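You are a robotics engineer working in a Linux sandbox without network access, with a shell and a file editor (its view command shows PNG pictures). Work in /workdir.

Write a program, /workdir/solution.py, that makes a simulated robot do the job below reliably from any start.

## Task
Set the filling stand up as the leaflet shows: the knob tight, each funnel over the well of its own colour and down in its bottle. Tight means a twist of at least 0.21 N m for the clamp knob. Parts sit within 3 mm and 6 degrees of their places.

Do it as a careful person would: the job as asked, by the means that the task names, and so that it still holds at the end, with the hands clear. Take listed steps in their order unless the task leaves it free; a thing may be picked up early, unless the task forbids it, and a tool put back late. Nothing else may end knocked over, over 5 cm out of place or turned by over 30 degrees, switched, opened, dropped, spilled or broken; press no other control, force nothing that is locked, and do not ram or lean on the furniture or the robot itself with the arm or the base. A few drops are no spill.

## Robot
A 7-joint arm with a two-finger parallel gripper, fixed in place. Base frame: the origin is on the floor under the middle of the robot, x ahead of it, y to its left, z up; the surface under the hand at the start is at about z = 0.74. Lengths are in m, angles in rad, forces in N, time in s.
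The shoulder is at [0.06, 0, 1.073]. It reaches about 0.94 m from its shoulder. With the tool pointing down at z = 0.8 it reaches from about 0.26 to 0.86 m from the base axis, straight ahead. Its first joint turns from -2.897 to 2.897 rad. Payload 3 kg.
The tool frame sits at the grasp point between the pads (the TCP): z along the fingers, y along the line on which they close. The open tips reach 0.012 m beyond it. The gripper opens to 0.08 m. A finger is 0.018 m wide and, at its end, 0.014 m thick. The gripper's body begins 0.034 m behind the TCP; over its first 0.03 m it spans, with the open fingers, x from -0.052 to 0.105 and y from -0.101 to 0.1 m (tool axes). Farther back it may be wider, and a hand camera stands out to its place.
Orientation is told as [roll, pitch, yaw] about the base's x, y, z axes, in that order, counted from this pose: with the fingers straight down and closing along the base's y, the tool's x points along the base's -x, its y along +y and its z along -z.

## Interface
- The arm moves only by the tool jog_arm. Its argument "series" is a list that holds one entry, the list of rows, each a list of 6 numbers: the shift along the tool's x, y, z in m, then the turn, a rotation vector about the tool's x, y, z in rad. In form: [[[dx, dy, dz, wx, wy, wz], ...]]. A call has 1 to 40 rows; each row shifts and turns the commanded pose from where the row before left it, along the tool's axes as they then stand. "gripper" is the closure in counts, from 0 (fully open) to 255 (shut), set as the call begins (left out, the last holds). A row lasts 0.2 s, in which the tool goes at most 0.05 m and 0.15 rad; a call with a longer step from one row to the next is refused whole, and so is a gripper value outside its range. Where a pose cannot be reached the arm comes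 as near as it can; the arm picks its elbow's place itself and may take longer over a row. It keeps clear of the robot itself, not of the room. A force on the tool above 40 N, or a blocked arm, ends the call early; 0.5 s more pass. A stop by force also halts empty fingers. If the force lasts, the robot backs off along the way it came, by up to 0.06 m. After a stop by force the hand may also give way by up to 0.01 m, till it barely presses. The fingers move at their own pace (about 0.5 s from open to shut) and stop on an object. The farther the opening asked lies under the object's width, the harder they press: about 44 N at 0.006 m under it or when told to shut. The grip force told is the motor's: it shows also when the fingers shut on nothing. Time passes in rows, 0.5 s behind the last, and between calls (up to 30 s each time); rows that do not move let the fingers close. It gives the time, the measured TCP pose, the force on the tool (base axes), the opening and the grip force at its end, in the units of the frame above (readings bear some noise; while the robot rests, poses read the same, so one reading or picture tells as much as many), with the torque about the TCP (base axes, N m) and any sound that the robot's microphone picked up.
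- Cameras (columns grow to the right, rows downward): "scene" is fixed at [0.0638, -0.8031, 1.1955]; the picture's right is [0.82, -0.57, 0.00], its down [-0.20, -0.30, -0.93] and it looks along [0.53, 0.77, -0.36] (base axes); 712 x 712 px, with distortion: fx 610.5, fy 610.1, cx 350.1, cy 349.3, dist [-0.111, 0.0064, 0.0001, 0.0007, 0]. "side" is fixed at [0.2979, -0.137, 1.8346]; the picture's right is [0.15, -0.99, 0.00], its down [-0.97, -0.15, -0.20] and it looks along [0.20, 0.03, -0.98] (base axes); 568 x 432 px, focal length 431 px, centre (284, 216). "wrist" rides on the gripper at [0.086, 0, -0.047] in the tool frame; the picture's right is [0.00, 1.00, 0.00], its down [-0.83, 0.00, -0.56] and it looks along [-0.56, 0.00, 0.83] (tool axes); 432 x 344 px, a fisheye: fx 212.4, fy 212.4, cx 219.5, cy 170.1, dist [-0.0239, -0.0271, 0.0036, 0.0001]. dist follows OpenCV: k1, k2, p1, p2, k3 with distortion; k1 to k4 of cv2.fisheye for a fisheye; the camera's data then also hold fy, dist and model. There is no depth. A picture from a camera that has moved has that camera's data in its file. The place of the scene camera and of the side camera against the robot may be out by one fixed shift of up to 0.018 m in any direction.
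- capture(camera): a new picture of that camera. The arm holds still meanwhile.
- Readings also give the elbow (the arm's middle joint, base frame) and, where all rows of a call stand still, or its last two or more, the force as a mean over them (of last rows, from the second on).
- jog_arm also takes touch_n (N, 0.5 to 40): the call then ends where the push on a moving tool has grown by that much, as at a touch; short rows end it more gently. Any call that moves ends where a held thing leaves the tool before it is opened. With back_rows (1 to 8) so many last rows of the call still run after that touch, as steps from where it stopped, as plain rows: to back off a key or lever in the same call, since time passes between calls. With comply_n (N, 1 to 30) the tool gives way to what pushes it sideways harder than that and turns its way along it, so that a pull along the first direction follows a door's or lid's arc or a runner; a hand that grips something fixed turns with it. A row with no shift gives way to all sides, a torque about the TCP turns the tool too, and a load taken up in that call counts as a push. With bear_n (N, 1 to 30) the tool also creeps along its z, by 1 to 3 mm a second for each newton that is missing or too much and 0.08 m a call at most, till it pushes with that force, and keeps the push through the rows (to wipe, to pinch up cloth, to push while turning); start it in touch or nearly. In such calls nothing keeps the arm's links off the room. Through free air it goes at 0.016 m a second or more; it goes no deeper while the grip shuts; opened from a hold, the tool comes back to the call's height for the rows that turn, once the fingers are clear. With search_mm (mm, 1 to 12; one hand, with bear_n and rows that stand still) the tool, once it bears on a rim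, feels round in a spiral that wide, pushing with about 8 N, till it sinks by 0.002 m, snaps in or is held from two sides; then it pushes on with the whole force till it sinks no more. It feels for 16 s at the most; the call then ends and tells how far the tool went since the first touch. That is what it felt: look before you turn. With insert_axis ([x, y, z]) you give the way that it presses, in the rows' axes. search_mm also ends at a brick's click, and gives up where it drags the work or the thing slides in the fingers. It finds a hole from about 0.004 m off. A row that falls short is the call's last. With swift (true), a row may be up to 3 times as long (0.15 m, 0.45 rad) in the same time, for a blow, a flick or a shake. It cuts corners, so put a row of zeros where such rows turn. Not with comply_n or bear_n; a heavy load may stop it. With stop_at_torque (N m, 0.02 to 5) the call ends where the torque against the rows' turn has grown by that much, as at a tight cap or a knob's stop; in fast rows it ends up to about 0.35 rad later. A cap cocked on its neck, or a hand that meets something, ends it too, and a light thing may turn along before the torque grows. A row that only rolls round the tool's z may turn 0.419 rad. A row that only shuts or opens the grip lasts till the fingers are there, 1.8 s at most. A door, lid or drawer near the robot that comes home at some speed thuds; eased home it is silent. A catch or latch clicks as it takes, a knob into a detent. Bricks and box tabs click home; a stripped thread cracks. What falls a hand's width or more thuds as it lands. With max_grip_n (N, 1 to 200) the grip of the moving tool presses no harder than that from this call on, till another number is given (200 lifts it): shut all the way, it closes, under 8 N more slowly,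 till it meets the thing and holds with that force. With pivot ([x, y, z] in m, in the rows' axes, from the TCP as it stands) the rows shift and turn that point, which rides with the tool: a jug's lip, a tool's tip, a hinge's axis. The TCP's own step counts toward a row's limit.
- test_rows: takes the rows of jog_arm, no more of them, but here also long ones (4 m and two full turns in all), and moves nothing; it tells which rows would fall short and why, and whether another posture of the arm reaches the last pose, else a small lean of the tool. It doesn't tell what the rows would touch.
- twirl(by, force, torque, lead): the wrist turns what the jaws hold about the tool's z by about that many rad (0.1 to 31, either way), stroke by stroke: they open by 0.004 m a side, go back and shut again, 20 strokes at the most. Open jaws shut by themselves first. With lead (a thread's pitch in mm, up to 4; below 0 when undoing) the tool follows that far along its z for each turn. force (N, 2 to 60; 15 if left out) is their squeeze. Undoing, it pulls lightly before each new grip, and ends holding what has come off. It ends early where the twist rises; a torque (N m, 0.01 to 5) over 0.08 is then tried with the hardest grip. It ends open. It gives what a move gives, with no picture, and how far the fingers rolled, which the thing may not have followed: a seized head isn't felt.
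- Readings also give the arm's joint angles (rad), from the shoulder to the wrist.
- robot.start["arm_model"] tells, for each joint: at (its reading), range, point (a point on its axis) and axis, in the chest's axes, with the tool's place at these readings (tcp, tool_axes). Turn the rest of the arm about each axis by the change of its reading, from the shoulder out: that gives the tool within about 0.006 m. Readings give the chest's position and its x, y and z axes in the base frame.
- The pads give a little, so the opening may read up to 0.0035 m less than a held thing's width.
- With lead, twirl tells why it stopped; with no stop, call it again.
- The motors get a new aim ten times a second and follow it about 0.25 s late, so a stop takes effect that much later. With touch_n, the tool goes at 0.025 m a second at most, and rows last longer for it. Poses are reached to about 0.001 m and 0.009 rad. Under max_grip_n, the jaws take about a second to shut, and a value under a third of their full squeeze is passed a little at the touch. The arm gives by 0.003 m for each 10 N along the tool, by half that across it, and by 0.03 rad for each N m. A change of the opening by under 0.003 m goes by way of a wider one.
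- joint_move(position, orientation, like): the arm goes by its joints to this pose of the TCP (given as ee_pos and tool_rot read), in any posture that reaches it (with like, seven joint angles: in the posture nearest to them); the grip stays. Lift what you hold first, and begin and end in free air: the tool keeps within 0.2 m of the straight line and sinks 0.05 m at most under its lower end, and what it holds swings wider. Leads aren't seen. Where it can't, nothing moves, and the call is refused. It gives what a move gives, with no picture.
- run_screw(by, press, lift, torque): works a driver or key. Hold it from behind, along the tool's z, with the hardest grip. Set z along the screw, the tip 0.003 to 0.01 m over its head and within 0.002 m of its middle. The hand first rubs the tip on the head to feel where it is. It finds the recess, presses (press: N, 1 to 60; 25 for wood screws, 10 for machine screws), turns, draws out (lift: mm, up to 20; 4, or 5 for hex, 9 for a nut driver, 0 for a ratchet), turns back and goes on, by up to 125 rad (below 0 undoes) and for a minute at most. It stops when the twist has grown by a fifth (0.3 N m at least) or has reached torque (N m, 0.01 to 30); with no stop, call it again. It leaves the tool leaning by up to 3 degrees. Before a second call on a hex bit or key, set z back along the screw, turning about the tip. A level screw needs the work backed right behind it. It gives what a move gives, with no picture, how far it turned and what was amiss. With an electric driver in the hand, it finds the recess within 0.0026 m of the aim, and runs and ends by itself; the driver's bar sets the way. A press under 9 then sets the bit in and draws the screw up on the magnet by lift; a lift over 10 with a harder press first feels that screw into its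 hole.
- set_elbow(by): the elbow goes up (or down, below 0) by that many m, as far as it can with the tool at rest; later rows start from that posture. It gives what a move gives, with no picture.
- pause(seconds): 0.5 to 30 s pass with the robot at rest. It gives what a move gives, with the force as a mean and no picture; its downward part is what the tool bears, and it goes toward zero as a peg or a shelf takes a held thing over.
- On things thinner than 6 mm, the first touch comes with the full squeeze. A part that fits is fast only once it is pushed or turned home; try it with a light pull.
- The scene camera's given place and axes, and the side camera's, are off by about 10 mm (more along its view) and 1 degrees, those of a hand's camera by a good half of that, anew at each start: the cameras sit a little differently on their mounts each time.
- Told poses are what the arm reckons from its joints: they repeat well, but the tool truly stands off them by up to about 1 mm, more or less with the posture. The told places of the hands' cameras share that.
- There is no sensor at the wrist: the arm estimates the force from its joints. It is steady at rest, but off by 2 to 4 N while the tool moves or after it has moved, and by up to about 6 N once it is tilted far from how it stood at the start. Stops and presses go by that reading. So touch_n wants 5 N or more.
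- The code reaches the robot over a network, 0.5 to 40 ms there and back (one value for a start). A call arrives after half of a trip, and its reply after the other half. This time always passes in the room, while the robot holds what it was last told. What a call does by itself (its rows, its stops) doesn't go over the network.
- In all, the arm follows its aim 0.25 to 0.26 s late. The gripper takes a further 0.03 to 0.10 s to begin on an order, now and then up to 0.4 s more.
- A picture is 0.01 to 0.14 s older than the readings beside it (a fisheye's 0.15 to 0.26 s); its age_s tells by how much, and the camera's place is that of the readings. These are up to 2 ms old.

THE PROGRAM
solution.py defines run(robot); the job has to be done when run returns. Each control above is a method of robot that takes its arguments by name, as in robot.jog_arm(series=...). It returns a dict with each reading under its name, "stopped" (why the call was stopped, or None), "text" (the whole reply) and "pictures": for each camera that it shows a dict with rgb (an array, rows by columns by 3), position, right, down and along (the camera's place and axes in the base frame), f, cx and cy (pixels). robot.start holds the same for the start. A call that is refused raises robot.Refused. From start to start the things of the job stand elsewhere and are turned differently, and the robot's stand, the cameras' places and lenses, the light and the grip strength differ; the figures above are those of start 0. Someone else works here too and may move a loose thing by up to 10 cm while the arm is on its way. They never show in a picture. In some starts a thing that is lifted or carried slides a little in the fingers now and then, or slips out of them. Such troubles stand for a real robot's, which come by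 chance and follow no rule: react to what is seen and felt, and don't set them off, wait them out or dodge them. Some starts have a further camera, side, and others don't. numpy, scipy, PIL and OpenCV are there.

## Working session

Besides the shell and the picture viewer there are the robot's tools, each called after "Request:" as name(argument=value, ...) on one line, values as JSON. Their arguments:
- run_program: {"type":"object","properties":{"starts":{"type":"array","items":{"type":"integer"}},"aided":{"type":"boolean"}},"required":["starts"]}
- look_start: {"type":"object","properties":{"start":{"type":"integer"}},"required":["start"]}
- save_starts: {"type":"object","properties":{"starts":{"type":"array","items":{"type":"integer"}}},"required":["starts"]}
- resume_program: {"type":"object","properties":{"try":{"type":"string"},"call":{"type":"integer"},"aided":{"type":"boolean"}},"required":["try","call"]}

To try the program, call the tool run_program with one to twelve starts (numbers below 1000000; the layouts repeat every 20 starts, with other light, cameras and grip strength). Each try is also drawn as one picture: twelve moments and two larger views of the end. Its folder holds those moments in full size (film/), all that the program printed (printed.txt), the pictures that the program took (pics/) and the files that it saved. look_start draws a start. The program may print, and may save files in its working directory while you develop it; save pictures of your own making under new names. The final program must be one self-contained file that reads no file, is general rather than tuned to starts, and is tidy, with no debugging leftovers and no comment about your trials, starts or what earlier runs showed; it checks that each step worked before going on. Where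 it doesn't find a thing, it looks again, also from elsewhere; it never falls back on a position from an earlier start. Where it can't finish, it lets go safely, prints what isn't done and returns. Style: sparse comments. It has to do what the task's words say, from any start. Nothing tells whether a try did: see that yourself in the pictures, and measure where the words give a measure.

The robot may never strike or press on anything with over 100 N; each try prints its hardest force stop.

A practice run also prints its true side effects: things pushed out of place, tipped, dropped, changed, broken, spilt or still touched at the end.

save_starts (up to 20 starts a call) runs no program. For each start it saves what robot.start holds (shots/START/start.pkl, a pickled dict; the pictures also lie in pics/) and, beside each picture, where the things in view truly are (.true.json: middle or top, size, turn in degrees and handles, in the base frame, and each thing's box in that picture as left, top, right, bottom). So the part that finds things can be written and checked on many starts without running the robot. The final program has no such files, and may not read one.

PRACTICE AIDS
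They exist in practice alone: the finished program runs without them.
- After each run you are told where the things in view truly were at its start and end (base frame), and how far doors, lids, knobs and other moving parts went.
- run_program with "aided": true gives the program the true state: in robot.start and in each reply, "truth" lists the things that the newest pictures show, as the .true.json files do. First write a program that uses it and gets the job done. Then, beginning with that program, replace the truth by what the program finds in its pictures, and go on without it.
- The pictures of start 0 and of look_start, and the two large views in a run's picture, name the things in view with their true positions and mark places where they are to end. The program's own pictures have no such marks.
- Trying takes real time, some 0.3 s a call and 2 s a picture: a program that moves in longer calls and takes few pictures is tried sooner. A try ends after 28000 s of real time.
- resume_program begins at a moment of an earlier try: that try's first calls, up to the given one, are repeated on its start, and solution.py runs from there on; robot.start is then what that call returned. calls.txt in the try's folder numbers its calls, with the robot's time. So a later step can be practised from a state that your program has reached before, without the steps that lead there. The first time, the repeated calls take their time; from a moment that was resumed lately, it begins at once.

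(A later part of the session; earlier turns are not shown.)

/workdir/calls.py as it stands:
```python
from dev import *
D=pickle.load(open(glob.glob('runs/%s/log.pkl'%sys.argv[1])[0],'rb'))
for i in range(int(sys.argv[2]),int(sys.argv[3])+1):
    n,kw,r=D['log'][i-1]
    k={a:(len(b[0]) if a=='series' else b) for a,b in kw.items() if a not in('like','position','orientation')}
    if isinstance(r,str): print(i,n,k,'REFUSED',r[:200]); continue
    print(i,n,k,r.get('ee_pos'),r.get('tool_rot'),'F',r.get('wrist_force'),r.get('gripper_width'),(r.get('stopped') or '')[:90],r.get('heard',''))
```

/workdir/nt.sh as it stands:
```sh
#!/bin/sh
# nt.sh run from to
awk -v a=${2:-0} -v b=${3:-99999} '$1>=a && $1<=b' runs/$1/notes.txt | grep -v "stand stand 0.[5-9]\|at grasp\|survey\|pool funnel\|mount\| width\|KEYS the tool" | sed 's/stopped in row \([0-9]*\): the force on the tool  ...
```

Request:
run_program(starts=[156,157,158,162,164,165,167,168,169,171,174,181])

```text
start 156: the program ran to its end; ended at 1235 s after 688 calls; force stops 0; side effects: none; picture: runs/034_start156/film.png
truly, at the start (base frame, m): filling stand middle [0.417, 0.296, 0.845], turned 41.0 degrees; funnel bridge middle [0.279, 0.571, 0.765], turned -55.0 degrees; open bottle middle [0.48, 0.776, 0.764], turned -58.0 degrees; filling funnel middle [0.85, 0.142, 0.788], turned 157.0 degrees; strainer cup middle [0.587, 0.391, 0.756], turned -144.0 degrees; open bottle middle [0.51, 0.485, 0.817], turned -146.0 degrees; filling funnel middle [0.568, 0.575, 0.78], turned 67.0 degrees; strainer cup middle [0.775, 0.071, 0.764], turned -91.0 degrees; clamp knob middle [0.685, 0.445, 0.749], turned -129.0 degrees; parts board middle [0.774, 0.189, 0.772], turned -36.0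 degrees
truly, at the end (base frame, m): filling stand middle [0.417, 0.296, 0.845], turned 41.0 degrees; funnel bridge middle [0.417, 0.295, 0.932], turned -139.0 degrees; open bottle middle [0.467, 0.339, 0.83], turned 172.0 degrees; filling funnel middle [0.364, 0.251, 0.923], turned 27.0 degrees; strainer cup middle [0.471, 0.34, 0.961], turned -147.0 degrees; open bottle middle [0.367, 0.251, 0.83], turned -137.0 degrees; filling funnel middle [0.47, 0.34, 0.923], turned 77.0 degrees; strainer cup middle [0.364, 0.251, 0.961], turned -49.0 degrees; clamp knob middle [0.417, 0.296, 0.946], turned -168.0 degrees
The knob is down and bears a twist of 0.72 N m.
Trying again: the part has slipped
Trying again: the part has slipped
Stopped: the cup wasn't found. Not done: cup
cpu 154 calls 688 t 1235

start 157: the program ran to its end; ended at 1140 s after 592 calls; force stops 0; side effects: none; picture: runs/034_start157/film.png
truly, at the start (base frame, m): filling stand middle [0.5, -0.015, 0.845], turned -5.0 degrees; funnel bridge middle [0.539, 0.227, 0.765], turned -76.0 degrees; open bottle middle [0.802, 0.3, 0.764], turned -82.0 degrees; filling funnel middle [0.49, -0.403, 0.78], turned -73.0 degrees; strainer cup middle [0.551, -0.232, 0.764], turned -80.0 degrees; open bottle middle [0.779, 0.082, 0.764], turned -167.0 degrees; filling funnel middle [0.674, -0.413, 0.788], turned -86.0 degrees; strainer cup middle [0.582, -0.446, 0.761], turned -108.0 degrees; clamp knob middle [0.602, -0.151, 0.749], turned -8.0 degrees; parts board middle [0.612, 0.245, 0.751], turned -76.0 degrees
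truly, at the end (base frame, m): filling stand middle [0.503, -0.02, 0.845], turned -7.0 degrees; funnel bridge middle [0.502, -0.02, 0.932], turned 173.0 degrees; open bottle middle [0.568, -0.028, 0.83], turned 46.0 degrees; filling funnel middle [0.436, -0.012, 0.923], turned 25.0 degrees; strainer cup middle [0.435, -0.013, 0.961], turned -46.0 degrees; open bottle middle [0.435, -0.014, 0.83], turned 95.0 degrees; filling funnel middle [0.57, -0.028, 0.923], turned -24.0 degrees; strainer cup middle [0.569, -0.029, 0.961], turned -60.0 degrees; clamp knob middle [0.503, -0.02, 0.946], turned -14.0 degrees
The knob is down and bears a twist of 0.40 N m.
Trying again: the part has slipped
The stand is set up.
cpu 122 calls 592 t 1140

start 158: the program ran to its end; ended at 936 s after 519 calls; force stops 0; side effects: none; picture: runs/034_start158/film.png
truly, at the start (base frame, m): filling stand middle [0.588, 0.017, 0.845], turned 106.0 degrees; funnel bridge middle [0.583, 0.27, 0.765], turned -90.0 degrees; open bottle middle [0.494, 0.28, 0.817], turned 172.0 degrees; filling funnel middle [0.654, -0.175, 0.788], turned -95.0 degrees; strainer cup middle [0.558, -0.152, 0.763], turned 32.0 degrees; open bottle middle [0.723, -0.073, 0.817], turned -101.0 degrees; filling funnel middle [0.86, -0.322, 0.78], turned -123.0 degrees; strainer cup middle [0.426, -0.173, 0.756], turned 70.0 degrees; clamp knob middle [0.611, -0.237, 0.757], turned -6.0 degrees; parts board middle [0.658, 0.27, 0.751], turned -90.0 degrees
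truly, at the end (base frame, m): filling stand middle [0.588, 0.017, 0.845], turned 106.0 degrees; funnel bridge middle [0.588, 0.018, 0.932], turned -74.0 degrees; open bottle middle [0.569, 0.082, 0.83], turned 103.0 degrees; filling funnel middle [0.608, -0.048, 0.923], turned -80.0 degrees; strainer cup middle [0.607, -0.048, 0.961], turned 9.0 degrees; open bottle middle [0.608, -0.046, 0.83], turned -146.0 degrees; filling funnel middle [0.57, 0.084, 0.923], turned -53.0 degrees; strainer cup middle [0.57, 0.083, 0.961], turned 108.0 degrees; clamp knob middle [0.588, 0.017, 0.946], turned -4.0 degrees; parts board middle [0.658, 0.27, 0.751], turned -90.0 degrees; leaflet middle [0.9, -0.017, 0.873], turned -92.0 degrees
The knob is down and bears a twist of 0.61 N m.
The stand is set up.
cpu 75 calls 519 t 936

start 162: the program ran to its end; ended at 381 s after 257 calls; force stops 0; side effects: none; picture: runs/034_start162/film.png
truly, at the start (base frame, m): filling stand middle [0.565, 0.524, 0.845], turned -7.0 degrees; funnel bridge middle [0.327, 0.639, 0.765], turned -45.0 degrees; open bottle middle [0.229, 0.784, 0.817], turned -76.0 degrees; filling funnel middle [0.861, 0.245, 0.763], turned -150.0 degrees; strainer cup middle [0.497, 0.277, 0.756], turned -73.0 degrees; open bottle middle [0.45, 0.774, 0.825], turned 32.0 degrees; filling funnel middle [0.727, 0.361, 0.788], turned 72.0 degrees; strainer cup middle [0.695, 0.116, 0.756], turned 89.0 degrees; clamp knob middle [0.428, 0.372, 0.749], turned 176.0 degrees; parts board middle [0.38, 0.692, 0.751], turned -45.0 degrees
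truly, at the end (base frame, m): filling stand middle [0.565, 0.524, 0.845], turned -7.0 degrees; funnel bridge middle [0.327, 0.639, 0.765], turned -45.0 degrees; open bottle middle [0.498, 0.533, 0.83], turned -148.0 degrees; filling funnel middle [0.861, 0.245, 0.763], turned -150.0 degrees; strainer cup middle [0.497, 0.277, 0.756], turned -73.0 degrees; open bottle middle [0.707, 0.589, 0.814], turned 123.0 degrees; filling funnel middle [0.727, 0.361, 0.788], turned 72.0 degrees; strainer cup middle [0.695, 0.116, 0.756], turned 89.0 degrees; clamp knob middle [0.428, 0.372, 0.749], turned 176.0 degrees
Trying again: the part has slipped
Stopped: the bottle wasn't found. Not done: bottle, bridge, knob, funnel, cup
cpu 64 calls 257 t 381

start 164: the program ran to its end; ended at 896 s after 486 calls; force stops 0; side effects: none; picture: runs/034_start164/film.png
truly, at the start (base frame, m): filling stand middle [0.563, -0.163, 0.845], turned 159.0 degrees; funnel bridge middle [0.583, 0.12, 0.765], turned -90.0 degrees; open bottle middle [0.449, 0.158, 0.817], turned -54.0 degrees; filling funnel middle [0.719, -0.59, 0.78], turned -66.0 degrees; strainer cup middle [0.419, -0.407, 0.756], turned -43.0 degrees; open bottle middle [0.729, 0.119, 0.825], turned -179.0 degrees; filling funnel middle [0.63, -0.382, 0.788], turned 130.0 degrees; strainer cup middle [0.608, -0.508, 0.764], turned 169.0 degrees; clamp knob middle [0.732, -0.155, 0.749], turned 47.0 degrees
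truly, at the end (base frame, m): filling stand middle [0.563, -0.163, 0.845], turned 159.0 degrees; funnel bridge middle [0.563, -0.163, 0.932], turned 159.0 degrees; open bottle middle [0.627, -0.188, 0.83], turned -102.0 degrees; filling funnel middle [0.627, -0.188, 0.923], turned -44.0 degrees; strainer cup middle [0.628, -0.188, 0.961], turned -11.0 degrees; open bottle middle [0.501, -0.14, 0.83], turned 174.0 degrees; filling funnel middle [0.5, -0.139, 0.923], turned 142.0 degrees; strainer cup middle [0.499, -0.139, 0.961], turned -168.0 degrees; clamp knob middle [0.563, -0.163, 0.946], turned 8.0 degrees
The knob is down and bears a twist of 0.43 N m.
The stand is set up.
cpu 71 calls 486 t 896

start 165: the program ran to its end; ended at 1308 s after 743 calls; force stops 0; side effects: none; picture: runs/034_start165/film.png
truly, at the start (base frame, m): filling stand middle [0.541, -0.012, 0.845], turned -15.0 degrees; funnel bridge middle [0.567, 0.254, 0.765], turned -98.0 degrees; open bottle middle [0.725, 0.066, 0.817], turned -170.0 degrees; filling funnel middle [0.836, -0.398, 0.78], turned 5.0 degrees; strainer cup middle [0.629, -0.513, 0.756], turned -6.0 degrees; open bottle middle [0.803, 0.314, 0.817], turned 122.0 degrees; filling funnel middle [0.607, -0.254, 0.788], turned 175.0 degrees; strainer cup middle [0.469, -0.167, 0.756], turned 74.0 degrees; clamp knob middle [0.584, -0.393, 0.757], turned 176.0 degrees; parts board middle [0.641, 0.243, 0.751], turned -98.0 degrees
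truly, at the end (base frame, m): filling stand middle [0.541, -0.012, 0.845], turned -15.0 degrees; funnel bridge middle [0.541, -0.012, 0.932], turned 163.0 degrees; open bottle middle [0.606, -0.029, 0.83], turned -153.0 degrees; filling funnel middle [0.476, 0.007, 0.923], turned -144.0 degrees; strainer cup middle [0.475, 0.006, 0.961], turned 35.0 degrees; open bottle middle [0.474, 0.007, 0.83], turned -148.0 degrees; filling funnel middle [0.605, -0.031, 0.923], turned -28.0 degrees; strainer cup middle [0.605, -0.029, 0.961], turned 81.0 degrees; clamp knob middle [0.541, -0.012, 0.946], turned 169.0 degrees
The knob is down and bears a twist of 0.62 N m.
Trying again: the part has slipped
Trying again: the part has slipped
Trying again: the part has slipped
Trying again: the part has slipped
The stand is set up.
cpu 120 calls 743 t 1308

start 167: the program ran to its end; ended at 1226 s after 706 calls; force stops 0; side effects: none; picture: runs/034_start167/film.png
truly, at the start (base frame, m): filling stand middle [0.429, 0.297, 0.845], turned 41.0 degrees; funnel bridge middle [0.327, 0.568, 0.765], turned -45.0 degrees; open bottle middle [0.296, 0.811, 0.764], turned -142.0 degrees; filling funnel middle [0.652, 0.105, 0.78], turned -159.0 degrees; strainer cup middle [0.734, 0.423, 0.756], turned -41.0 degrees; open bottle middle [0.356, 0.431, 0.817], turned -32.0 degrees; filling funnel middle [0.605, 0.233, 0.788], turned 2.0 degrees; strainer cup middle [0.563, 0.487, 0.756], turned -1.0 degrees; clamp knob middle [0.706, 0.277, 0.757], turned -76.0 degrees; parts board middle [0.38, 0.621, 0.751], turned -45.0 degrees
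truly, at the end (base frame, m): filling stand middle [0.429, 0.297, 0.845], turned 41.0 degrees; funnel bridge middle [0.429, 0.297, 0.932], turned -139.0 degrees; open bottle middle [0.479, 0.34, 0.83], turned -117.0 degrees; filling funnel middle [0.378, 0.253, 0.923], turned -80.0 degrees; strainer cup middle [0.378, 0.252, 0.961], turned 5.0 degrees; open bottle middle [0.377, 0.253, 0.83], turned -73.0 degrees; filling funnel middle [0.48, 0.342, 0.923], turned 41.0 degrees; strainer cup middle [0.481, 0.342, 0.961], turned 8.0 degrees; clamp knob middle [0.429, 0.297, 0.946], turned -104.0 degrees
Trying again: the part has slipped
The knob is down and bears a twist of 0.60 N m.
Trying again: the part has slipped
The stand is set up.
cpu 116 calls 706 t 1226

start 168: the program ran to its end; ended at 1062 s after 577 calls; force stops 0; side effects: none; picture: runs/034_start168/film.png
truly, at the start (base frame, m): filling stand middle [0.439, 0.011, 0.845], turned -101.0 degrees; funnel bridge middle [0.582, 0.313, 0.765], turned -86.0 degrees; open bottle middle [0.857, 0.362, 0.764], turned 94.0 degrees; filling funnel middle [0.579, -0.209, 0.788], turned -131.0 degrees; strainer cup middle [0.59, 0.011, 0.756], turned -146.0 degrees; open bottle middle [0.711, 0.266, 0.825], turned -86.0 degrees; filling funnel middle [0.602, 0.114, 0.78], turned -144.0 degrees; strainer cup middle [0.613, -0.321, 0.764], turned 6.0 degrees; clamp knob middle [0.651, -0.251, 0.757], turned -23.0 degrees; parts board middle [0.644, -0.306, 0.772], turned -98.0 degrees
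truly, at the end (base frame, m): filling stand middle [0.44, 0.011, 0.845], turned -101.0 degrees; funnel bridge middle [0.44, 0.01, 0.932], turned -100.0 degrees; open bottle middle [0.425, -0.055, 0.83], turned 129.0 degrees; filling funnel middle [0.453, 0.078, 0.923], turned -120.0 degrees; strainer cup middle [0.427, -0.056, 0.961], turned -145.0 degrees; open bottle middle [0.451, 0.078, 0.83], turned -96.0 degrees; filling funnel middle [0.427, -0.057, 0.923], turned -173.0 degrees; strainer cup middle [0.452, 0.078, 0.961], turned 46.0 degrees; clamp knob middle [0.44, 0.011, 0.946], turned -44.0 degrees
The knob is down and bears a twist of 0.41 N m.
The stand is set up.
cpu 103 calls 577 t 1062

start 169: the program ran to its end; ended at 947 s after 521 calls; force stops 0; side effects: none; picture: runs/034_start169/film.png
truly, at the start (base frame, m): filling stand middle [0.657, 0.227, 0.845], turned -81.0 degrees; funnel bridge middle [0.562, 0.57, 0.765], turned -94.0 degrees; open bottle middle [0.685, 0.361, 0.774], turned -9.0 degrees; filling funnel middle [0.666, -0.072, 0.788], turned 89.0 degrees; strainer cup middle [0.819, -0.166, 0.756], turned 102.0 degrees; open bottle middle [0.509, 0.343, 0.817], turned -131.0 degrees; filling funnel middle [0.825, -0.043, 0.78], turned -142.0 degrees; strainer cup middle [0.593, -0.103, 0.764], turned -88.0 degrees; clamp knob middle [0.522, 0.246, 0.749], turned -146.0 degrees
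truly, at the end (base frame, m): filling stand middle [0.657, 0.227, 0.845], turned -81.0 degrees; funnel bridge middle [0.656, 0.228, 0.932], turned -81.0 degrees; open bottle middle [0.669, 0.162, 0.83], turned 126.0 degrees; filling funnel middle [0.645, 0.295, 0.923], turned 174.0 degrees; strainer cup middle [0.668, 0.161, 0.961], turned 126.0 degrees; open bottle middle [0.645, 0.296, 0.83], turned -122.0 degrees; filling funnel middle [0.668, 0.162, 0.923], turned -57.0 degrees; strainer cup middle [0.646, 0.295, 0.961], turned -51.0 degrees; clamp knob middle [0.657, 0.227, 0.946], turned 166.0 degrees; leaflet middle [0.904, 0.239, 0.873], turned -91.0 degrees; parts board middle [0.658, -0.02, 0.772], turned -90.0 degrees
The knob is down and bears a twist of 0.57 N m.
The stand is set up.
cpu 83 calls 521 t 947

start 171: the program ran to its end; ended at 945 s after 505 calls; force stops 0; side effects: none; picture: runs/034_start171/film.png
truly, at the start (base frame, m): filling stand middle [0.597, -0.09, 0.845], turned 171.0 degrees; funnel bridge middle [0.54, 0.133, 0.765], turned -82.0 degrees; open bottle middle [0.602, 0.244, 0.825], turned 14.0 degrees; filling funnel middle [0.699, -0.527, 0.788], turned -25.0 degrees; strainer cup middle [0.67, -0.365, 0.764], turned -94.0 degrees; open bottle middle [0.733, -0.066, 0.764], turned 164.0 degrees; filling funnel middle [0.531, -0.219, 0.78], turned -83.0 degrees; strainer cup middle [0.454, -0.544, 0.756], turned -91.0 degrees; clamp knob middle [0.766, -0.097, 0.749], turned -144.0 degrees; parts board middle [0.614, 0.143, 0.751], turned -82.0 degrees
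truly, at the end (base frame, m): filling stand middle [0.597, -0.09, 0.845], turned 171.0 degrees; funnel bridge middle [0.598, -0.089, 0.932], turned 171.0 degrees; open bottle middle [0.664, -0.1, 0.83], turned -35.0 degrees; filling funnel middle [0.665, -0.1, 0.923], turned 6.0 degrees; strainer cup middle [0.665, -0.1, 0.961], turned -73.0 degrees; open bottle middle [0.532, -0.079, 0.83], turned -39.0 degrees; filling funnel middle [0.531, -0.078, 0.923], turned -103.0 degrees; strainer cup middle [0.531, -0.078, 0.961], turned -49.0 degrees; clamp knob middle [0.597, -0.09, 0.946], turned 154.0 degrees; parts board middle [0.614, 0.143, 0.751], turned -82.0 degrees
The knob is down and bears a twist of 0.57 N m.
The stand is set up.
cpu 83 calls 505 t 945

start 174: the program ran to its end; ended at 1057 s after 591 calls; force stops 0; side effects: none; picture: runs/034_start174/film.png
truly, at the start (base frame, m): filling stand middle [0.618, 0.269, 0.845], turned -36.0 degrees; funnel bridge middle [0.683, 0.52, 0.765], turned -90.0 degrees; open bottle middle [0.571, 0.549, 0.817], turned 156.0 degrees; filling funnel middle [0.906, -0.008, 0.78], turned -55.0 degrees; strainer cup middle [0.85, -0.115, 0.763], turned -28.0 degrees; open bottle middle [0.812, 0.358, 0.817], turned 30.0 degrees; filling funnel middle [0.818, 0.133, 0.763], turned -160.0 degrees; strainer cup middle [0.697, -0.028, 0.764], turned 149.0 degrees; clamp knob middle [0.732, -0.148, 0.749], turned -23.0 degrees
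truly, at the end (base frame, m): filling stand middle [0.618, 0.268, 0.845], turned -36.0 degrees; funnel bridge middle [0.617, 0.269, 0.932], turned -36.0 degrees; open bottle middle [0.561, 0.308, 0.83], turned 98.0 degrees; filling funnel middle [0.563, 0.309, 0.923], turned -54.0 degrees; strainer cup middle [0.563, 0.31, 0.961], turned 32.0 degrees; open bottle middle [0.673, 0.227, 0.83], turned -161.0 degrees; filling funnel middle [0.673, 0.228, 0.923], turned -105.0 degrees; strainer cup middle [0.674, 0.228, 0.961], turned 169.0 degrees; clamp knob middle [0.618, 0.268, 0.946], turned -16.0 degrees; parts board middle [0.75, -0.005, 0.772], turned -86.0 degrees; leaflet middle [1.011, 0.265, 0.873], turned -85.0 degrees
Trying again: the bottle seems to have moved
The knob is down and bears a twist of 0.59 N m.
The stand is set up.
cpu 94 calls 591 t 1057

start 181: the program ran to its end; ended at 1034 s after 557 calls; force stops 0; side effects: none; picture: runs/034_start181/film.png
truly, at the start (base frame, m): filling stand middle [0.705, -0.074, 0.845], turned -98.0 degrees; funnel bridge middle [0.566, 0.21, 0.765], turned -98.0 degrees; open bottle middle [0.854, 0.289, 0.764], turned 84.0 degrees; filling funnel middle [0.82, -0.391, 0.762], turned 71.0 degrees; strainer cup middle [0.488, -0.15, 0.756], turned 66.0 degrees; open bottle middle [0.57, -0.001, 0.817], turned 150.0 degrees; filling funnel middle [0.466, -0.313, 0.78], turned 58.0 degrees; strainer cup middle [0.562, -0.384, 0.764], turned 83.0 degrees; clamp knob middle [0.614, -0.504, 0.749], turned 83.0 degrees; parts board middle [0.659, -0.354, 0.772], turned -86.0 degrees
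truly, at the end (base frame, m): filling stand middle [0.705, -0.074, 0.845], turned -98.0 degrees; funnel bridge middle [0.704, -0.074, 0.932], turned -98.0 degrees; open bottle middle [0.694, -0.14, 0.83], turned -180.0 degrees; filling funnel middle [0.714, -0.006, 0.923], turned -43.0 degrees; strainer cup middle [0.715, -0.006, 0.961], turned 75.0 degrees; open bottle middle [0.714, -0.006, 0.83], turned 179.0 degrees; filling funnel middle [0.695, -0.142, 0.923], turned 84.0 degrees; strainer cup middle [0.695, -0.142, 0.961], turned 111.0 degrees; clamp knob middle [0.705, -0.074, 0.946], turned 80.0 degrees; leaflet middle [0.917, -0.057, 0.873], turned -92.0 degrees; parts board middle [0.659, -0.354, 0.772], turned -86.0 degrees
The knob is down and bears a twist of 0.43 N m.
The stand is set up.
cpu 109 calls 557 t 1034
```

```bash
cd /workdir && ./nt.sh 034_start162 105 260 220; python3 calls.py 034_start162 136 156; ./nt.sh 034_start156 520 690 200
```

```text
106 confirm bottle 0.24 at[0.497 0.533 0.834] t0.0; (5.1mm 0.0deg)
106 sits bottle [-0.35 0.61 4.75] 2.7e-06
117 confirm bottle 0.35 at[0.451 0.775 0.825] t0.0; (2.6mm 1.0deg)
117 plan 0.5884 0.063 25.88 [0.02 0.03 150.46]
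123 approach bottle 0.34 at[0.451 0.774 0.825] t0.0; 0.2312 0.4295 (0.5mm 0.0deg)
126 approach bottle 0.32 at[0.451 0.774 0.825] t0.0; 0.1664 0.5091 (0.4mm 0.0deg)
134 held bottle 0.3015 0.3813 0.0798 [4.18 -0.44 -1.55] (3.7mm 1.1deg)
141 PRINT Trying again: the part has slipped
156 confirm bottle 0.08 at[0.634 0.521 0.815] t0.1; (6.2mm 0.1deg)
171 pool bottle 0.06 at[0.549 0.486 0.822] t0.2;
171 pool bottle 0.15 at[0.59 0.565 0.765] t93.1; bottle 0.13 at[0.56 0.568 0.767] t85.4; bottle 0.10 at[0.399 0.575 0.766] t92.2; bottle 0.06 at[0.549 0.486 0.822] t0.2;
171 find again bottle 0.22
216 find again bottle inf
256 find again bottle inf
256 PRINT Stopped: the bottle wasn't found. Not done: bottle bridge knob funnel cup
257 PRINT cpu 64 calls 257 t 381
136 joint_move {} REFUSED it found no way there; nothing moved
137 jog_arm {'series': 25} [0.5293, 0.6843, 1.0692] [-0.28, -0.131, 2.526] F [0.7, 0.1, 0.0] 0.0243  
138 joint_move {} REFUSED it found no way there; nothing moved
139 jog_arm {'series': 25} [0.5909, 0.6008, 1.0114] [0.283, -0.133, 0.808] F [1.5, -0.1, -0.6] 0.0243  
140 joint_move {} [0.6335, 0.5156, 0.9665] [-0.004, 0.452, -0.854] F [0.9, 1.3, 0.3] 0.0 the held thing left the tool; the commanded pose is now the measured one 
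141 pause {'seconds': 1} [0.6334, 0.5157, 0.9663] [-0.003, 0.452, -0.852] F [1.7, 1.0, 0.3] 0.0  
142 jog_arm {'series': 1, 'gripper': 102} [0.6334, 0.5157, 0.9663] [-0.003, 0.452, -0.852] F [1.4, 0.9, 0.1] 0.0478  
143 joint_move {} [0.6361, 0.5005, 0.9821] [0.215, 0.064, 0.473] F [1.3, 0.7, -1.0] 0.0478  
144 joint_move {} [0.642, 0.485, 1.0096] [-0.002, -0.004, 1.78] F [1.4, 0.3, -1.0] 0.0478  
145 joint_move {} [0.6424, 0.4849, 0.9396] [0.0, -0.002, 1.778] F [1.1, -0.4, -0.3] 0.0478  
146 pause {'seconds': 0.5} [0.6421, 0.4851, 0.9393] [0.0, -0.004, 1.778] F [0.8, -0.2, 1.1] 0.0478  
147 capture {'camera': 'wrist'} None None F None None  
148 joint_move {} [0.6633, 0.5243, 0.9398] [0.0, -0.002, -2.93] F [1.1, -0.7, -0.5] 0.0478  
149 pause {'seconds': 0.5} [0.6633, 0.5245, 0.9399] [0.0, 0.0, -2.932] F [1.1, -0.4, -0.1] 0.0478  
150 capture {'camera': 'wrist'} None None F None None  
151 joint_move {} [0.6394, 0.5405, 0.9812] [-0.004, 0.003, 1.958] F [1.1, -0.6, -0.4] 0.0478  
152 joint_move {} [0.6129, 0.554, 1.0223] [-0.005, -0.002, 0.56] F [0.3, 0.6, -0.8] 0.0478  
153 joint_move {} [0.5847, 0.5638, 1.0629] [0.005, 0.002, -0.839] F [1.1, 0.2, -0.8] 0.0478  
154 joint_move {} [0.5851, 0.5638, 0.9926] [0.002, 0.0, -0.838] F [0.5, 0.4, 0.1] 0.0478  
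155 pause {'seconds': 0.5} [0.5853, 0.5637, 0.9926] [0.002, 0.0, -0.838] F [0.9, 0.0, 0.3] 0.0478  
156 capture {'camera': 'wrist'} None None F None None  
530 confirm cup 0.72 at[0.472 0.34 0.962] t0.0; (3.8mm 0.0deg)
530 sits cup [1.71 -1.28 -0.28] 3.912e-06
542 confirm cup 0.78 at[0.776 0.07 0.765] t0.0; (4.4mm 3.9deg)
542 plan 0.1295 0.066 0 [0.0 0.0 33.6]
547 approach cup 0.79 at[0.776 0.07 0.765] t0.0; 0.7523 0.9935 (0.1mm 0.0deg)
550 approach cup 0.82 at[0.776 0.07 0.765] t0.0; 0.8219 0.9938 (0.2mm 0.0deg)
558 held cup 0.7764 0.7875 0.0111 [-2.46 0.42 1.94] (3.2mm 0.1deg)
562 held cup 0.1491 0.6967 0.5476 [-0.65 0.03 6.5] (6.5mm 0.2deg)
566 held cup 0.1971 0.7231 0.4794 [-0.97 0.05 6.59] (6.7mm 0.1deg)
568 PRINT Trying again: the part has slipped
582 confirm cup 0.39 at[0.367 0.253 0.754] t7.4; (4.9mm 7.4deg)
602 pool cup 0.12 at[0.326 0.257 0.759] t11.7; cup 0.11 at[0.354 0.227 0.757] t4.9; cup 0.10 at[0.426 0.414 0.756] t7.3; cup 0.08 at[0.463 0.381 0.761] t9.6;
602 pool cup 0.15 at[0.322 0.258 0.762] t167.5; cup 0.14 at[0.354 0.225 0.757] t172.3; cup 0.12 at[0.326 0.257 0.759] t11.7; cup 0.11 at[0.354 0.227 0.757] t4.9;
602 pool cup 0.16 at[0.306 0.214 0.768] t82.6; cup 0.15 at[0.322 0.258 0.762] t167.5; cup 0.15 at[0.358 0.219 0.767] t73.2; cup 0.14 at[0.354 0.225 0.757] t172.3;
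602 find again cup 0.22
647 find again cup inf
687 find again cup inf
687 PRINT Stopped: the cup wasn't found. Not done: cup
688 PRINT cpu 154 calls 688 t 1235
```

View /workdir/runs/034_start162/film.png

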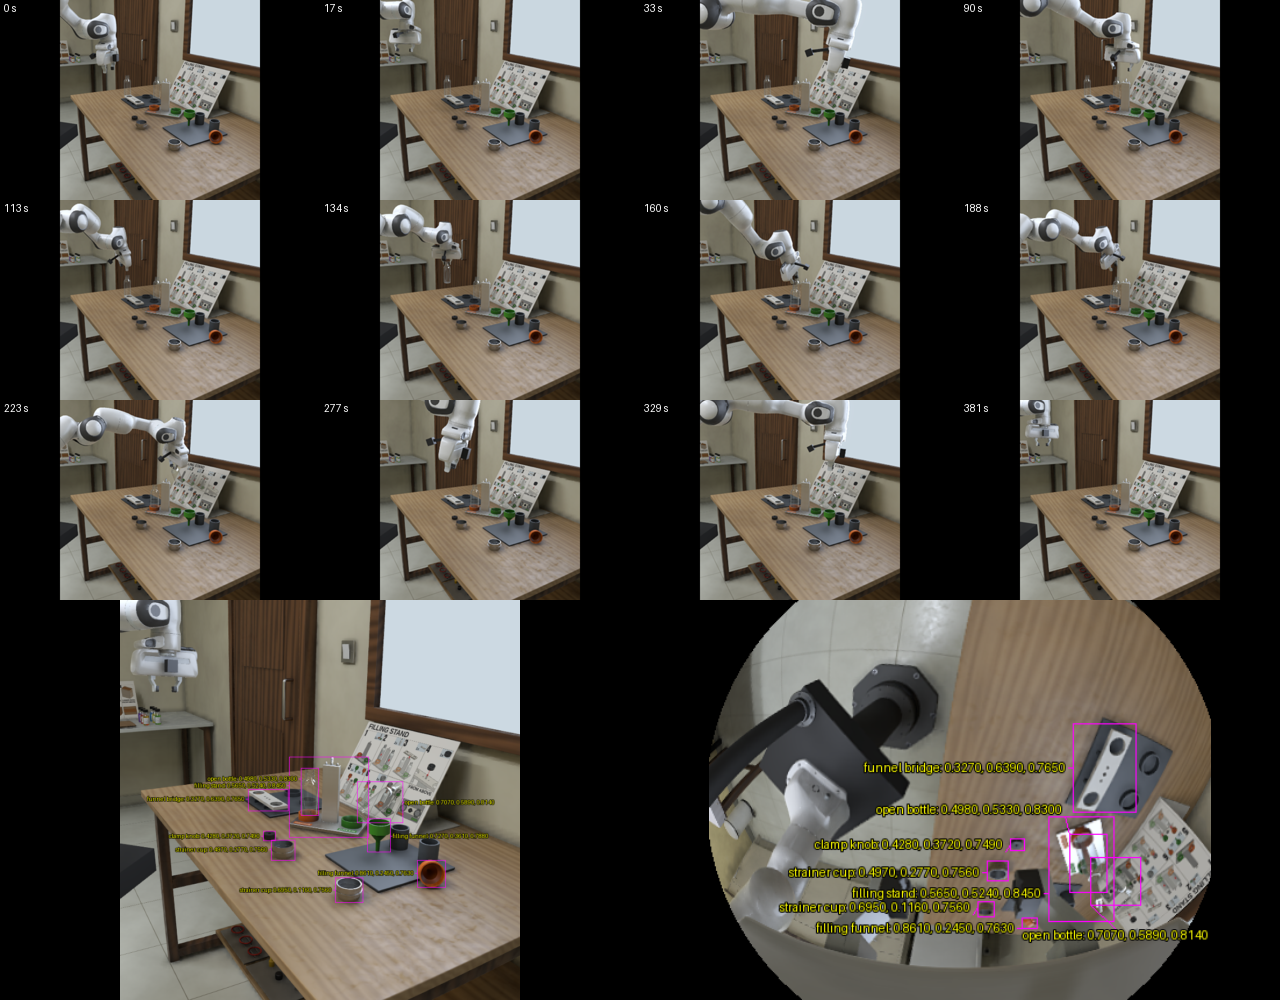

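```bash
cd /workdir && cat src/h_find.py src/g_scan.py src/i_scene.py; cat t42.py; python3 t42.py 034_start162 146 172
```

```text
def resting(shape, tilt, yaw=0.0):
    """A turned part's pose on level ground at the origin, with its axis tilted by so much."""
    R = rot_z(yaw) @ rot_y(tilt)
    return frame(R, -(R @ shape.middle) * [1, 1, 0] - UP * (shape.skin(0.002) @ R[2]).min())


class Kind:
    """How a thing is looked for: a larger one by a round key at some heights, a turned part at some tilts."""

    def __init__(self, name, shape, least, key=None, heights=(0,), tilts=None):
        self.name, self.shape, self.least, self.key, self.rests = name, shape, least, key, tilts or heights
        self.sure = 0.2 if shape.clear else 0.4


SIDE = np.pi / 2
KINDS = {k.name: k for k in (
    Kind("stand", STAND, 0.42, key=(tube(26.2, 30.2, 12, 30, 0), WELL_X, 0)),
    Kind("tube board", TUBE_BOARD, 0.36, key=(tube(20.2, 24.3, 8, 64, 0), 0.055, 0.0795)),
    Kind("ring board", RING_BOARD, 0.36, key=(tube(27.6, 31, 8, 22, 0), 0.0543, 0.049)),
    Kind("bridge", BRIDGE, 0.42, key=(Lathe([(20, 0, 1), (20, 10, 1)]), WELL_X, 0), heights=(0.02, 0, 0.04)),
    Kind("funnel", FUNNEL, 0.35, tilts=(0, 1.27, np.pi)),
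    Kind("cup", CUP, 0.42, tilts=(0, np.pi, 1.3)),
    Kind("knob", KNOB, 0.4, tilts=(0, np.pi, SIDE, 0.6)),
    Kind("bottle", BOTTLE, 0.28, tilts=(0, SIDE)))}
# Parts that look much the same upside down, and the height at which their foot then is.
OVERTURNED = {"knob": 0.024, "cup": 0.036}
FINE, COARSE = Tile(0.048, 32), Tile(0.048, 22)


def find_leaflet(cloud):
    """The leaning sheet, as the plane that holds most of the raised points."""
    P = cloud[np.abs(cloud[:, 2] - TABLE_LEVEL - 0.16) < 0.12] - UP * TABLE_LEVEL
    best = (40, None)
    for yaw in np.radians(np.arange(0, 360, 0.5)) if len(P) else ():
        Q = P @ rot_z(yaw)
        foot = Q[:, 1] - Q[:, 2] * np.tan(LEAN)
        y = (np.argmax(np.histogram(foot, 400, (0, 2))[0]) + 0.5) * 0.005
        on = np.abs(foot - y) < 0.005
        if on.sum() > best[0]:
            place = np.percentile(Q[on, 0], [1, 99]).mean(), foot[on].mean(), TABLE_LEVEL
            best = (on.sum(), frame(rot_z(yaw)) @ frame(None, place))
    return None if best[1] is None else Body("leaflet", LEAFLET, best[1])


def find_table(views, leaflet):
    """The table top as a slab; its four edges are sought around the leaflet, which stands at the back."""
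    spans = ((1, np.arange(-0.95, -0.4, 0.003), (-0.4, 0.4)), (1, np.arange(0.1, 0.4, 0.003), (-0.5, 0.5)),
             (0, np.arange(-1.2, -0.3, 0.003), (-0.45, 0.1)), (0, np.arange(0.3, 1.2, 0.003), (-0.45, 0.1)))

    def edge(pose, k, offsets, span):
        P = np.zeros((len(offsets), 40, 3))
        P[..., k], P[..., 1 - k] = offsets[:, None], np.linspace(*span, 40)
        P, total, count = apply(pose, P), 0.0, 20.0
        for v in views:
            uv, n = v.across(P, pose[:3, 1 - k])
            f = sample(v.canvas(False), uv) * (norm(P - v.eye) < 0.8)[..., None]
            total, count = total + (f[..., :2] * probe(n)).sum((1, 2)), count + f[..., 2].sum(1)
        score = total / count
        return score.max(), offsets[np.argmax(score)] if score.max() > 0.12 else offsets[np.argmin(np.abs(offsets))]

    turns = leaflet.pose[:3, :3] @ rot_z(np.radians(np.arange(-9, 9.1, 0.75)))
    pose = max(frame(turns, (*leaflet.pose[:2, 3], TABLE_LEVEL)), key=lambda T: edge(T, *spans[0])[0])
    front, back, left, right = (edge(pose, *s)[1] for s in spans)
    return Body("table", Shape(Block((right - left, back - front, 0.04), (0, 0, -0.02), step=0.008)),
                pose @ frame(None, ((left + right) / 2, (front + back) / 2, 0)))


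def spread_over(table, step, inset):
    x, y = (np.linspace(-h, h, int(np.ceil(2 * h / step)) + 1) for h in table.shape.hi[:2] - inset)
    return apply(table.pose, np.stack(np.meshgrid(x, y, [0.0]), -1).reshape(-1, 3))


def swing(kind, spot, views, level):
    """The larger thing, turned about the place where its key was seen till its outline fits best."""
    _, x, y = kind.key
    P, D = kind.shape.edges(100 * UP)
    flat = np.flatnonzero(np.abs(D[:, 2]) < 0.5)
    P, D = (a[flat[::len(flat) // 200 + 1]] for a in (P, D))
    turns = frame(rot_z(np.radians(np.arange(0, 360, 2))), (*spot[:2], level))
    poses = np.concatenate([turns @ frame(None, (s * x, -y, 0)) for s in (-1, 1)])
    score = sum(v.response(apply(poses, P), D @ np.swapaxes(poses[:, :3, :3], 1, 2), sigma=1.0).mean(1) for v in views)
    return Body(kind.name, kind.shape, poses[np.argmax(score)], score.max() / len(views))


def tint(views, P, others=()):
    """Above 0 where the points look green, below 0 where they look orange."""
    colours = np.concatenate([sample(v.rgb, v.project(P[v.sees(P, others)])) for v in views]).astype(float)
    return np.mean((colours[:, 1] - colours[:, 0]) / (colours[:, :2].sum(1) + 20)) if len(colours) else 0.0


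def wells_tint(stand, views):
    return [tint(views, apply(stand.pose, circle(0.0282, 0.029, 0.006, x)[0])) for x in (-WELL_X, WELL_X)]


def funnel_tint(funnel, views, others=()):
    bowl = np.concatenate([circle(0.028, z, 0.01)[0] for z in (0.058, 0.068, 0.078)])
    return tint(views, apply(funnel.pose, bowl), others)


def leeway(body, shift, turn):
    """The ways in which a thing at rest may be off its supposed pose."""
    if KINDS[body.name].key:
        return freedom((shift, shift, 0.001), (0, 0, turn))
    return np.vstack([freedom((shift, shift, 0.004)), freedom((0, 0, 0), (turn, turn, 0), body.pose[:3, :3])])


def lengthwise(body, views, others):
    """The likeliest places of a lying bottle along its own axis, for either way round."""
    shifts = np.outer(np.arange(-0.12, 0.12, 0.0015), body.pose[:3, 2])
    for turned in (body, body.at(body.pose @ frame(rot([np.pi, 0, 0]), 2 * body.shape.middle))):
        outlines = [(v, *v.outline(turned, others)) for v in views]
        score = sum(v.response(P + shifts[:, None], D, True, 1.0).sum(1) / norm(body.middle - v.eye)
                    for v, P, D in outlines)
        yield body.at(shifted(turned.pose, shifts[np.argmax(score)]))


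class Finder:
    def __init__(self, views, known=(), table=None):
        self.canvases, self.known = [v.fresh() for v in views], []
        for v in self.canvases if table else ():
            v.wipe(table)
        for body in known:
            self.explain(body)

    def explain(self, body):
        self.known.append(body)
        solid = Body("", Shape(*body.shape.parts[1:]), body.pose) if "board" in body.name else body
        for v in self.canvases:
            v.wipe(body)
            v.cover(solid)

    def views(self, point, most=5):
        return facing(self.canvases, point, most)

    def clashes(self, body):
        skin = apply(body.pose, body.shape.skin(0.012))
        if skin[:, 2].min() < TABLE_LEVEL - 0.006:
            return True
        return any(b.sdf(skin).min() < -0.006 or body.sdf(b.middle[None])[0] < 0
                   for b in self.known if body.shape.clear or not b.shape.clear)

    def vivid(self, centres):
        """The places near which something strongly green or orange is still unexplained."""
        votes = np.zeros(len(centres))
        for v in self.canvases:
            red = v.log[..., 0] - v.log[..., 1]
            y, x = np.nonzero(cv2.erode(((red < -0.12) | (red > 0.38)) * v.free, np.ones((2, 2))))
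            P = v.on_level(np.c_[x, y][::len(x) // 2000 + 1], TABLE_LEVEL + 0.04)
            votes += (np.abs(P[:, None, :2] - centres[:, :2]).max(2) < 0.08).sum(0) > 5
        return centres[votes >= min(2, len(self.canvases))]

    def spotted(self, P, bright):
        """For each row of points, the share of the views that show a spot near one of them."""
        total, count = 0.0, 8.0
        for v in self.canvases:
            far, uv = norm(P - v.eye), v.project(P)
            weight = (sample(blur(v.free.astype(np.float32), 3), uv) * (far < 0.6) / far ** 2).mean(1)
            miss = np.where(sample(v.lit, uv) > 0, sample(v.spots(bright), uv) * far / v.f[0], 1).min(1)
            total, count = total + weight * np.exp(-(miss / (0.025 if bright else 0.005)) ** 4), count + weight
        return total / count

    def peaks(self, centres, height, bright):
        """The few places near the centres over which the views agree on a spot."""
        P = (centres[:, None] + Tile(0.048, 12 if bright else 20).shifts).reshape(-1, 3)
        score, found = self.spotted(P[:, None] + UP * height, bright), []
        for k in np.argsort(-score)[:600]:
            if score[k] > 0.12 and len(found) < 4 and all(norm(P[k] - p) > 0.06 for p in found):
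                found.append(P[k])
        return np.reshape(found, (-1, 3))

    def key_guesses(self, kind, height, centres):
        key = Body("", Shape(kind.key[0]), frame(None, UP * height))
        spots = [(s.middle, self.views(s.middle, 4)) for s in candidates([key], self.canvases, centres, FINE, 8)]
        swung = [swing(kind, p, views, TABLE_LEVEL + height) for p, views in spots if views]
        return sorted(swung, key=lambda b: -b.score)[:3]

    def guesses(self, kind, tilt, centres):
        if kind.name == "knob" and not tilt:
            return [Body("knob", KNOB, frame(None, p + 0.004 * UP)) for p in self.peaks(centres, 0.022, False)]
        if kind.name == "bottle":
            centres = self.peaks(centres, 0.045 if tilt else 0.118, True)
            centres = (centres[:, None] + Tile(0.09, 2 if tilt else 1).shifts).reshape(-1, 3)
        body = Body(kind.name, kind.shape, shifted(resting(kind.shape, tilt), UP * 0.003))
        if tilt in (0, np.pi):
            return candidates([body], self.canvases, centres, FINE, 5)
        yaws = np.radians(np.arange(0, 180, 5) if kind.name == "bottle" else np.arange(0, 360, 15))
        return candidates([body.at(frame(rot_z(a)) @ body.pose) for a in yaws], self.canvases, centres, COARSE, 5, 4)

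    def settle(self, guess, views):
        """The best fit near the guess."""
        upright = abs(guess.pose[2, 2]) > 0.9
        turn = 0.02 if KINDS[guess.name].key else 0.15 if guess.name in ("cup", "knob") or not upright else 0.01
        body = fit(guess, views, leeway(guess, 0.003, turn), self.known, tries=200, rounds=4)
        if body.name == "bottle" and not upright and body.score > 0.1:
            others = [fit(b, views, leeway(b, 0.002, 0.03), self.known, tries=120, rounds=3)
                      for b in lengthwise(body, views, self.known)]
            body = max(others + [body], key=lambda b: b.score)
        if body.name == "bridge":
            ways = freedom((0.004, 0.004, 0.007), (0.2, 0.08, 0.04), body.pose[:3, :3])
            askew = fit(body, views, ways, self.known, tries=300)
            body = askew if askew.score > body.score + 0.04 else body
        if body.name == "stand":
            orange, green = wells_tint(body, views)
            body = body.at(body.pose @ frame(rot_z(np.pi * (orange > green))), body.score * (abs(orange - green) > 0.1))
        if body.name == "funnel":
            body.tint = funnel_tint(body, views, self.known)
            body.score *= not -0.15 < body.tint < 0.04
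        in_sight = shown(body, views, self.known) / (shown(body, views) + 0.01)
        body.score *= 0 if self.clashes(body) else min(1, 2 * in_sight)
        return body

    def judge(self, guess):
        """Fits the guess; a bottle's highlight and a knob's hole count towards its score."""
        views = self.views(guess.middle)
        body = self.settle(guess, views) if views else guess.at(guess.pose, 0.0)
        upright = abs(body.pose[2, 2]) > 0.9
        if body.score > 0.05 and body.name == "bottle":
            line = apply(body.pose, np.outer([0.118] if upright else np.arange(0.01, 0.13, 0.015), UP))
            body.score += 0.3 * self.spotted(line[None] + UP * 0.02 * (not upright), True)[0]
        if body.score > 0.05 and body.name == "knob" and upright:
            body.score += 0.3 * self.spotted(body.middle[None, None] + 0.009 * UP, False)[0]
        return body

    def pin(self, part, others, felt):
        """The part's exact pose in close views, at its supposed place or next to it."""
        views, place = self.canvases, part.middle * [1, 1, 0]
        self.known += others
        for v in views:
            for body in others:
                v.wipe(body, [part])
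        guesses = [part] + [b for b in candidates([part.at(shifted(part.pose, -place))], views, [place], FINE, 1)
                            if norm(b.middle - part.middle) > 0.004]
        if part.name in OVERTURNED and not felt:
            guesses += [g.at(g.pose @ frame(rot([np.pi, 0, 0]), OVERTURNED[part.name] * UP)) for g in guesses]
        best = max((self.settle(g, views) for g in guesses), key=lambda b: b.score + 0.03 * b.pose[2, 2])
        if norm(best.middle - part.middle) > 0.004:
            best = max(best, self.settle(best, views), key=lambda b: b.score)
        if part.name != "bridge" and best.pose[2, 2] > 0.98 and best.score > 0.1:
            plumb = best.at(nudge(best.pose, best.middle, np.r_[0, 0, 0, rotvec(turn_between(best.pose[:3, 2], UP))]))
            plumb = refine(plumb, views, leeway(plumb, 0.002, 0), self.known, (1.2, 1.0, 0.8))
            if best.pose[2, 2] > 0.9985 or plumb.score > support(best, views, self.known) - 0.015:
                best = plumb.at(plumb.pose, best.score)
        return best

    def find(self, name, centres, count=1):
        kind, pool, found = KINDS[name], [], []
        centres = np.c_[centres[:, :2], np.full(len(centres), TABLE_LEVEL)]
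        if name == "funnel":
            centres = self.vivid(centres)
        for rest in kind.rests:
            pool += [self.judge(g) for g in (self.key_guesses if kind.key else self.guesses)(kind, rest, centres)]
            pool.sort(key=lambda b: -b.score)
            note("pool", *pool[:4]) if len(centres) < 60 else None
            sure = kind.least if rest == kind.rests[-1] else kind.least + 0.1
            for body in pool:
                if body.score > sure and len(found) < count and not self.clashes(body) and \
                        all(norm(body.middle - f.middle) > 0.04 for f in found):
                    found.append(body)
                    self.explain(body)
            if len(found) == count:
                break
        return found


def quadratic(xy):
    x, y = xy.T
    return np.array([np.ones_like(x), x, y, x * x, x * y, y * y])


class Tile:
    """A square of level shifts, over which the picture of a point is taken to move quadratically."""

    def __init__(self, half, cells):
        ticks = (np.arange(cells) + 0.5) * 2 / cells - 1
        knots, grid = (np.stack(np.meshgrid(t, t), -1).reshape(-1, 2) for t in (np.array([-0.85, 0, 0.85]), ticks))
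        self.blend = (np.linalg.pinv(quadratic(knots)) @ quadratic(grid)).astype(np.float32)
        self.knots, self.shifts = (np.c_[a * half, np.zeros(len(a))] for a in (knots, grid))

    def scan(self, body, views, points=64):
        total, count, eyes = 0.0, 0.0, inv(body.pose)
        for v in views:
            P, D = body.shape.edges(apply(eyes, v.eye[None])[0])
            k = np.linspace(0, len(P) - 1, points).astype(int)
            P, D = apply(body.pose, P[k]), D[k] @ body.pose[:3, :3].T
            uv, n = v.across(P[:, None] + self.knots, D[:, None])
            good = (uv > -1e3).all((1, 2)) & (norm(np.cross(D, unit(P - v.eye))) > 0.3)
            if good.sum() > 4:
                terms = np.concatenate([uv, probe(n)], -1)[good].astype(np.float32)
                x, y, c, s = np.moveaxis(terms, -1, 0) @ self.blend
                f = cv2.remap(v.canvas(body.shape.clear), x, y, cv2.INTER_LINEAR)
                weight = 1 / norm(body.middle - v.eye) ** 2 / points
                total = total + weight * (f[..., 0] * c + f[..., 1] * s).sum(0)
                count = count + weight * f[..., 2].sum(0)
        nearest = max([1 / norm(body.middle - v.eye) ** 2 for v in views] + [1])
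        return total / (count + 0.5 * nearest) * np.ones(len(self.shifts))


def facing(views, point, most):
    """The nearest views that show the point."""
    seen = [v for v in views if norm(point - v.eye) < 0.7 and norm(v.project(point) - v.c) < 0.95 * v.f[0]]
    return sorted(seen, key=lambda v: norm(point - v.eye) + 0.001 * norm(v.project(point) - v.c))[:most]


def candidates(bodies, views, centres, tile, most, eyes=5):
    """The best few places, apart from each other, for any of the bodies (given at the origin)."""
    rows = []
    for centre in centres:
        near = facing(views, centre + bodies[0].middle * UP, eyes)
        if near:
            scores = np.array([tile.scan(b.at(shifted(b.pose, centre)), near) for b in bodies])
            best, which = scores.max(0), scores.argmax(0)
            rows += [(best[k], which[k], centre + tile.shifts[k]) for k in np.argsort(-best)[:40] if best[k] > 0.03]
    found = []
    for score, k, place in sorted(rows, key=lambda r: -r[0]):
        if len(found) < most and all(norm(place[:2] - f.middle[:2]) > 0.03 for f in found):
            found.append(Body(bodies[k].name, bodies[k].shape, shifted(bodies[k].pose, place), score))
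    return found


def balls(lo, hi, radius):
    """Balls (x, y, z, radius) that fill a box."""
    ticks = [np.linspace(a + radius, b - radius, int(np.ceil((b - a - 2 * radius) / radius / 1.3)) + 1)
             for a, b in zip(lo, hi)]
    P = np.stack(np.meshgrid(*ticks), -1).reshape(-1, 3)
    return np.c_[P, np.full(len(P), radius)]


PALM = np.vstack([balls((-22, -103, -70), (22, 103, -34), 12), balls((-32, -103, -110), (32, 103, -62), 20),
                  balls((-52, -16, -83), (-30, 16, -44), 10),
                  balls((-44, -95, -146), (44, -45, -106), 20),
                  [(95, 0, -61, 22), (72, 0, -78, 14), (48, 0, -89, 14), (0, 0, -130, 46), (0, 0, -170, 46),
                   (0, 55, -120, 16), (0, 90, -118, 20)]]) / 1000
FINGER = np.vstack([balls((-9, 0, -9), (9, 14, 12), 4), balls((-10, 1, -20), (10, 20, -4), 7),
                    balls((-11, 1, -36), (11, 26, -16), 7),
                    [(x, y, 11, 1) for x in (-8, 8) for y in (1, 13)]]) / 1000
HAND = np.vstack([PALM, FINGER, FINGER * [1, -1, 1, 1]])
SPREAD = np.outer(np.repeat([0, 0.5, -0.5], [len(PALM), len(FINGER), len(FINGER)]), [0, 1, 0, 0])


def hand_balls(opening):
    return HAND + np.multiply.outer(opening, SPREAD)


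def part_balls(shape, pose):
    P = apply(pose, shape.skin(0.011))
    return np.c_[P, np.zeros(len(P))]


class Scene:
    """Everything that the arm has to keep off."""

    def __init__(self, table, column):
        self.table, self.level, self.column, self.bodies = table, table.pose[2, 3], column, []

    def named(self, name):
        return [b for b in self.bodies if b.name == name]

    def near(self, body, distance):
        return [b for b in self.bodies if b is not body and b.name != "prop" and
                b.sdf(body.middle[None])[0] < distance + body.shape.reach]

    def clearance(self, P, radius, skip=(), most=0.08):
        """The least gap between each row of balls and the room."""
        wall = self.table.shape.hi[1] - 0.02 - (P - self.table.pose[:3, 3]) @ self.table.pose[:3, 1]
        column = np.hypot(np.hypot(P[..., 0] - self.column[0], P[..., 1] - self.column[1]),
                          np.maximum(P[..., 2] - self.column[2], 0)) - 0.11
        d = np.minimum(np.minimum(P[..., 2] - self.level, wall), column)
        for body in self.bodies:
            if body not in skip:
                Q = apply(inv(body.pose), P)
                near = np.maximum(body.shape.lo - Q, Q - body.shape.hi).max(-1) < np.minimum(radius + most, d)
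                if near.any():
                    d[near] = np.minimum(d[near], body.shape.sdf(Q[near]))
        return np.minimum((d - radius).min(-1), most)

    def gap(self, tools, load, skip=(), most=0.08):
        return self.clearance(apply(tools, load[:, :3]), load[:, 3], skip, most)
from dev import *
d=sys.argv[1]; D=runlog(d); V=D['V']; ks=[k for k in sorted(V) if int(sys.argv[2])<=k<=int(sys.argv[3])]
ims=[]
for k in ks:
    im=V[k]['pic']['rgb'].copy(); cv2.putText(im,str(k),(5,20),0,0.7,(255,255,0),2); ims.append(im)
    if len(sys.argv)>4: print(k,V[k]['r']['ee_pos'],V[k]['r']['gripper_width'],[(t['centre'],t['tilt']) for t in V[k]['truth'] or [] if sys.argv[4] in t['name']])
grid(ims,4)
```

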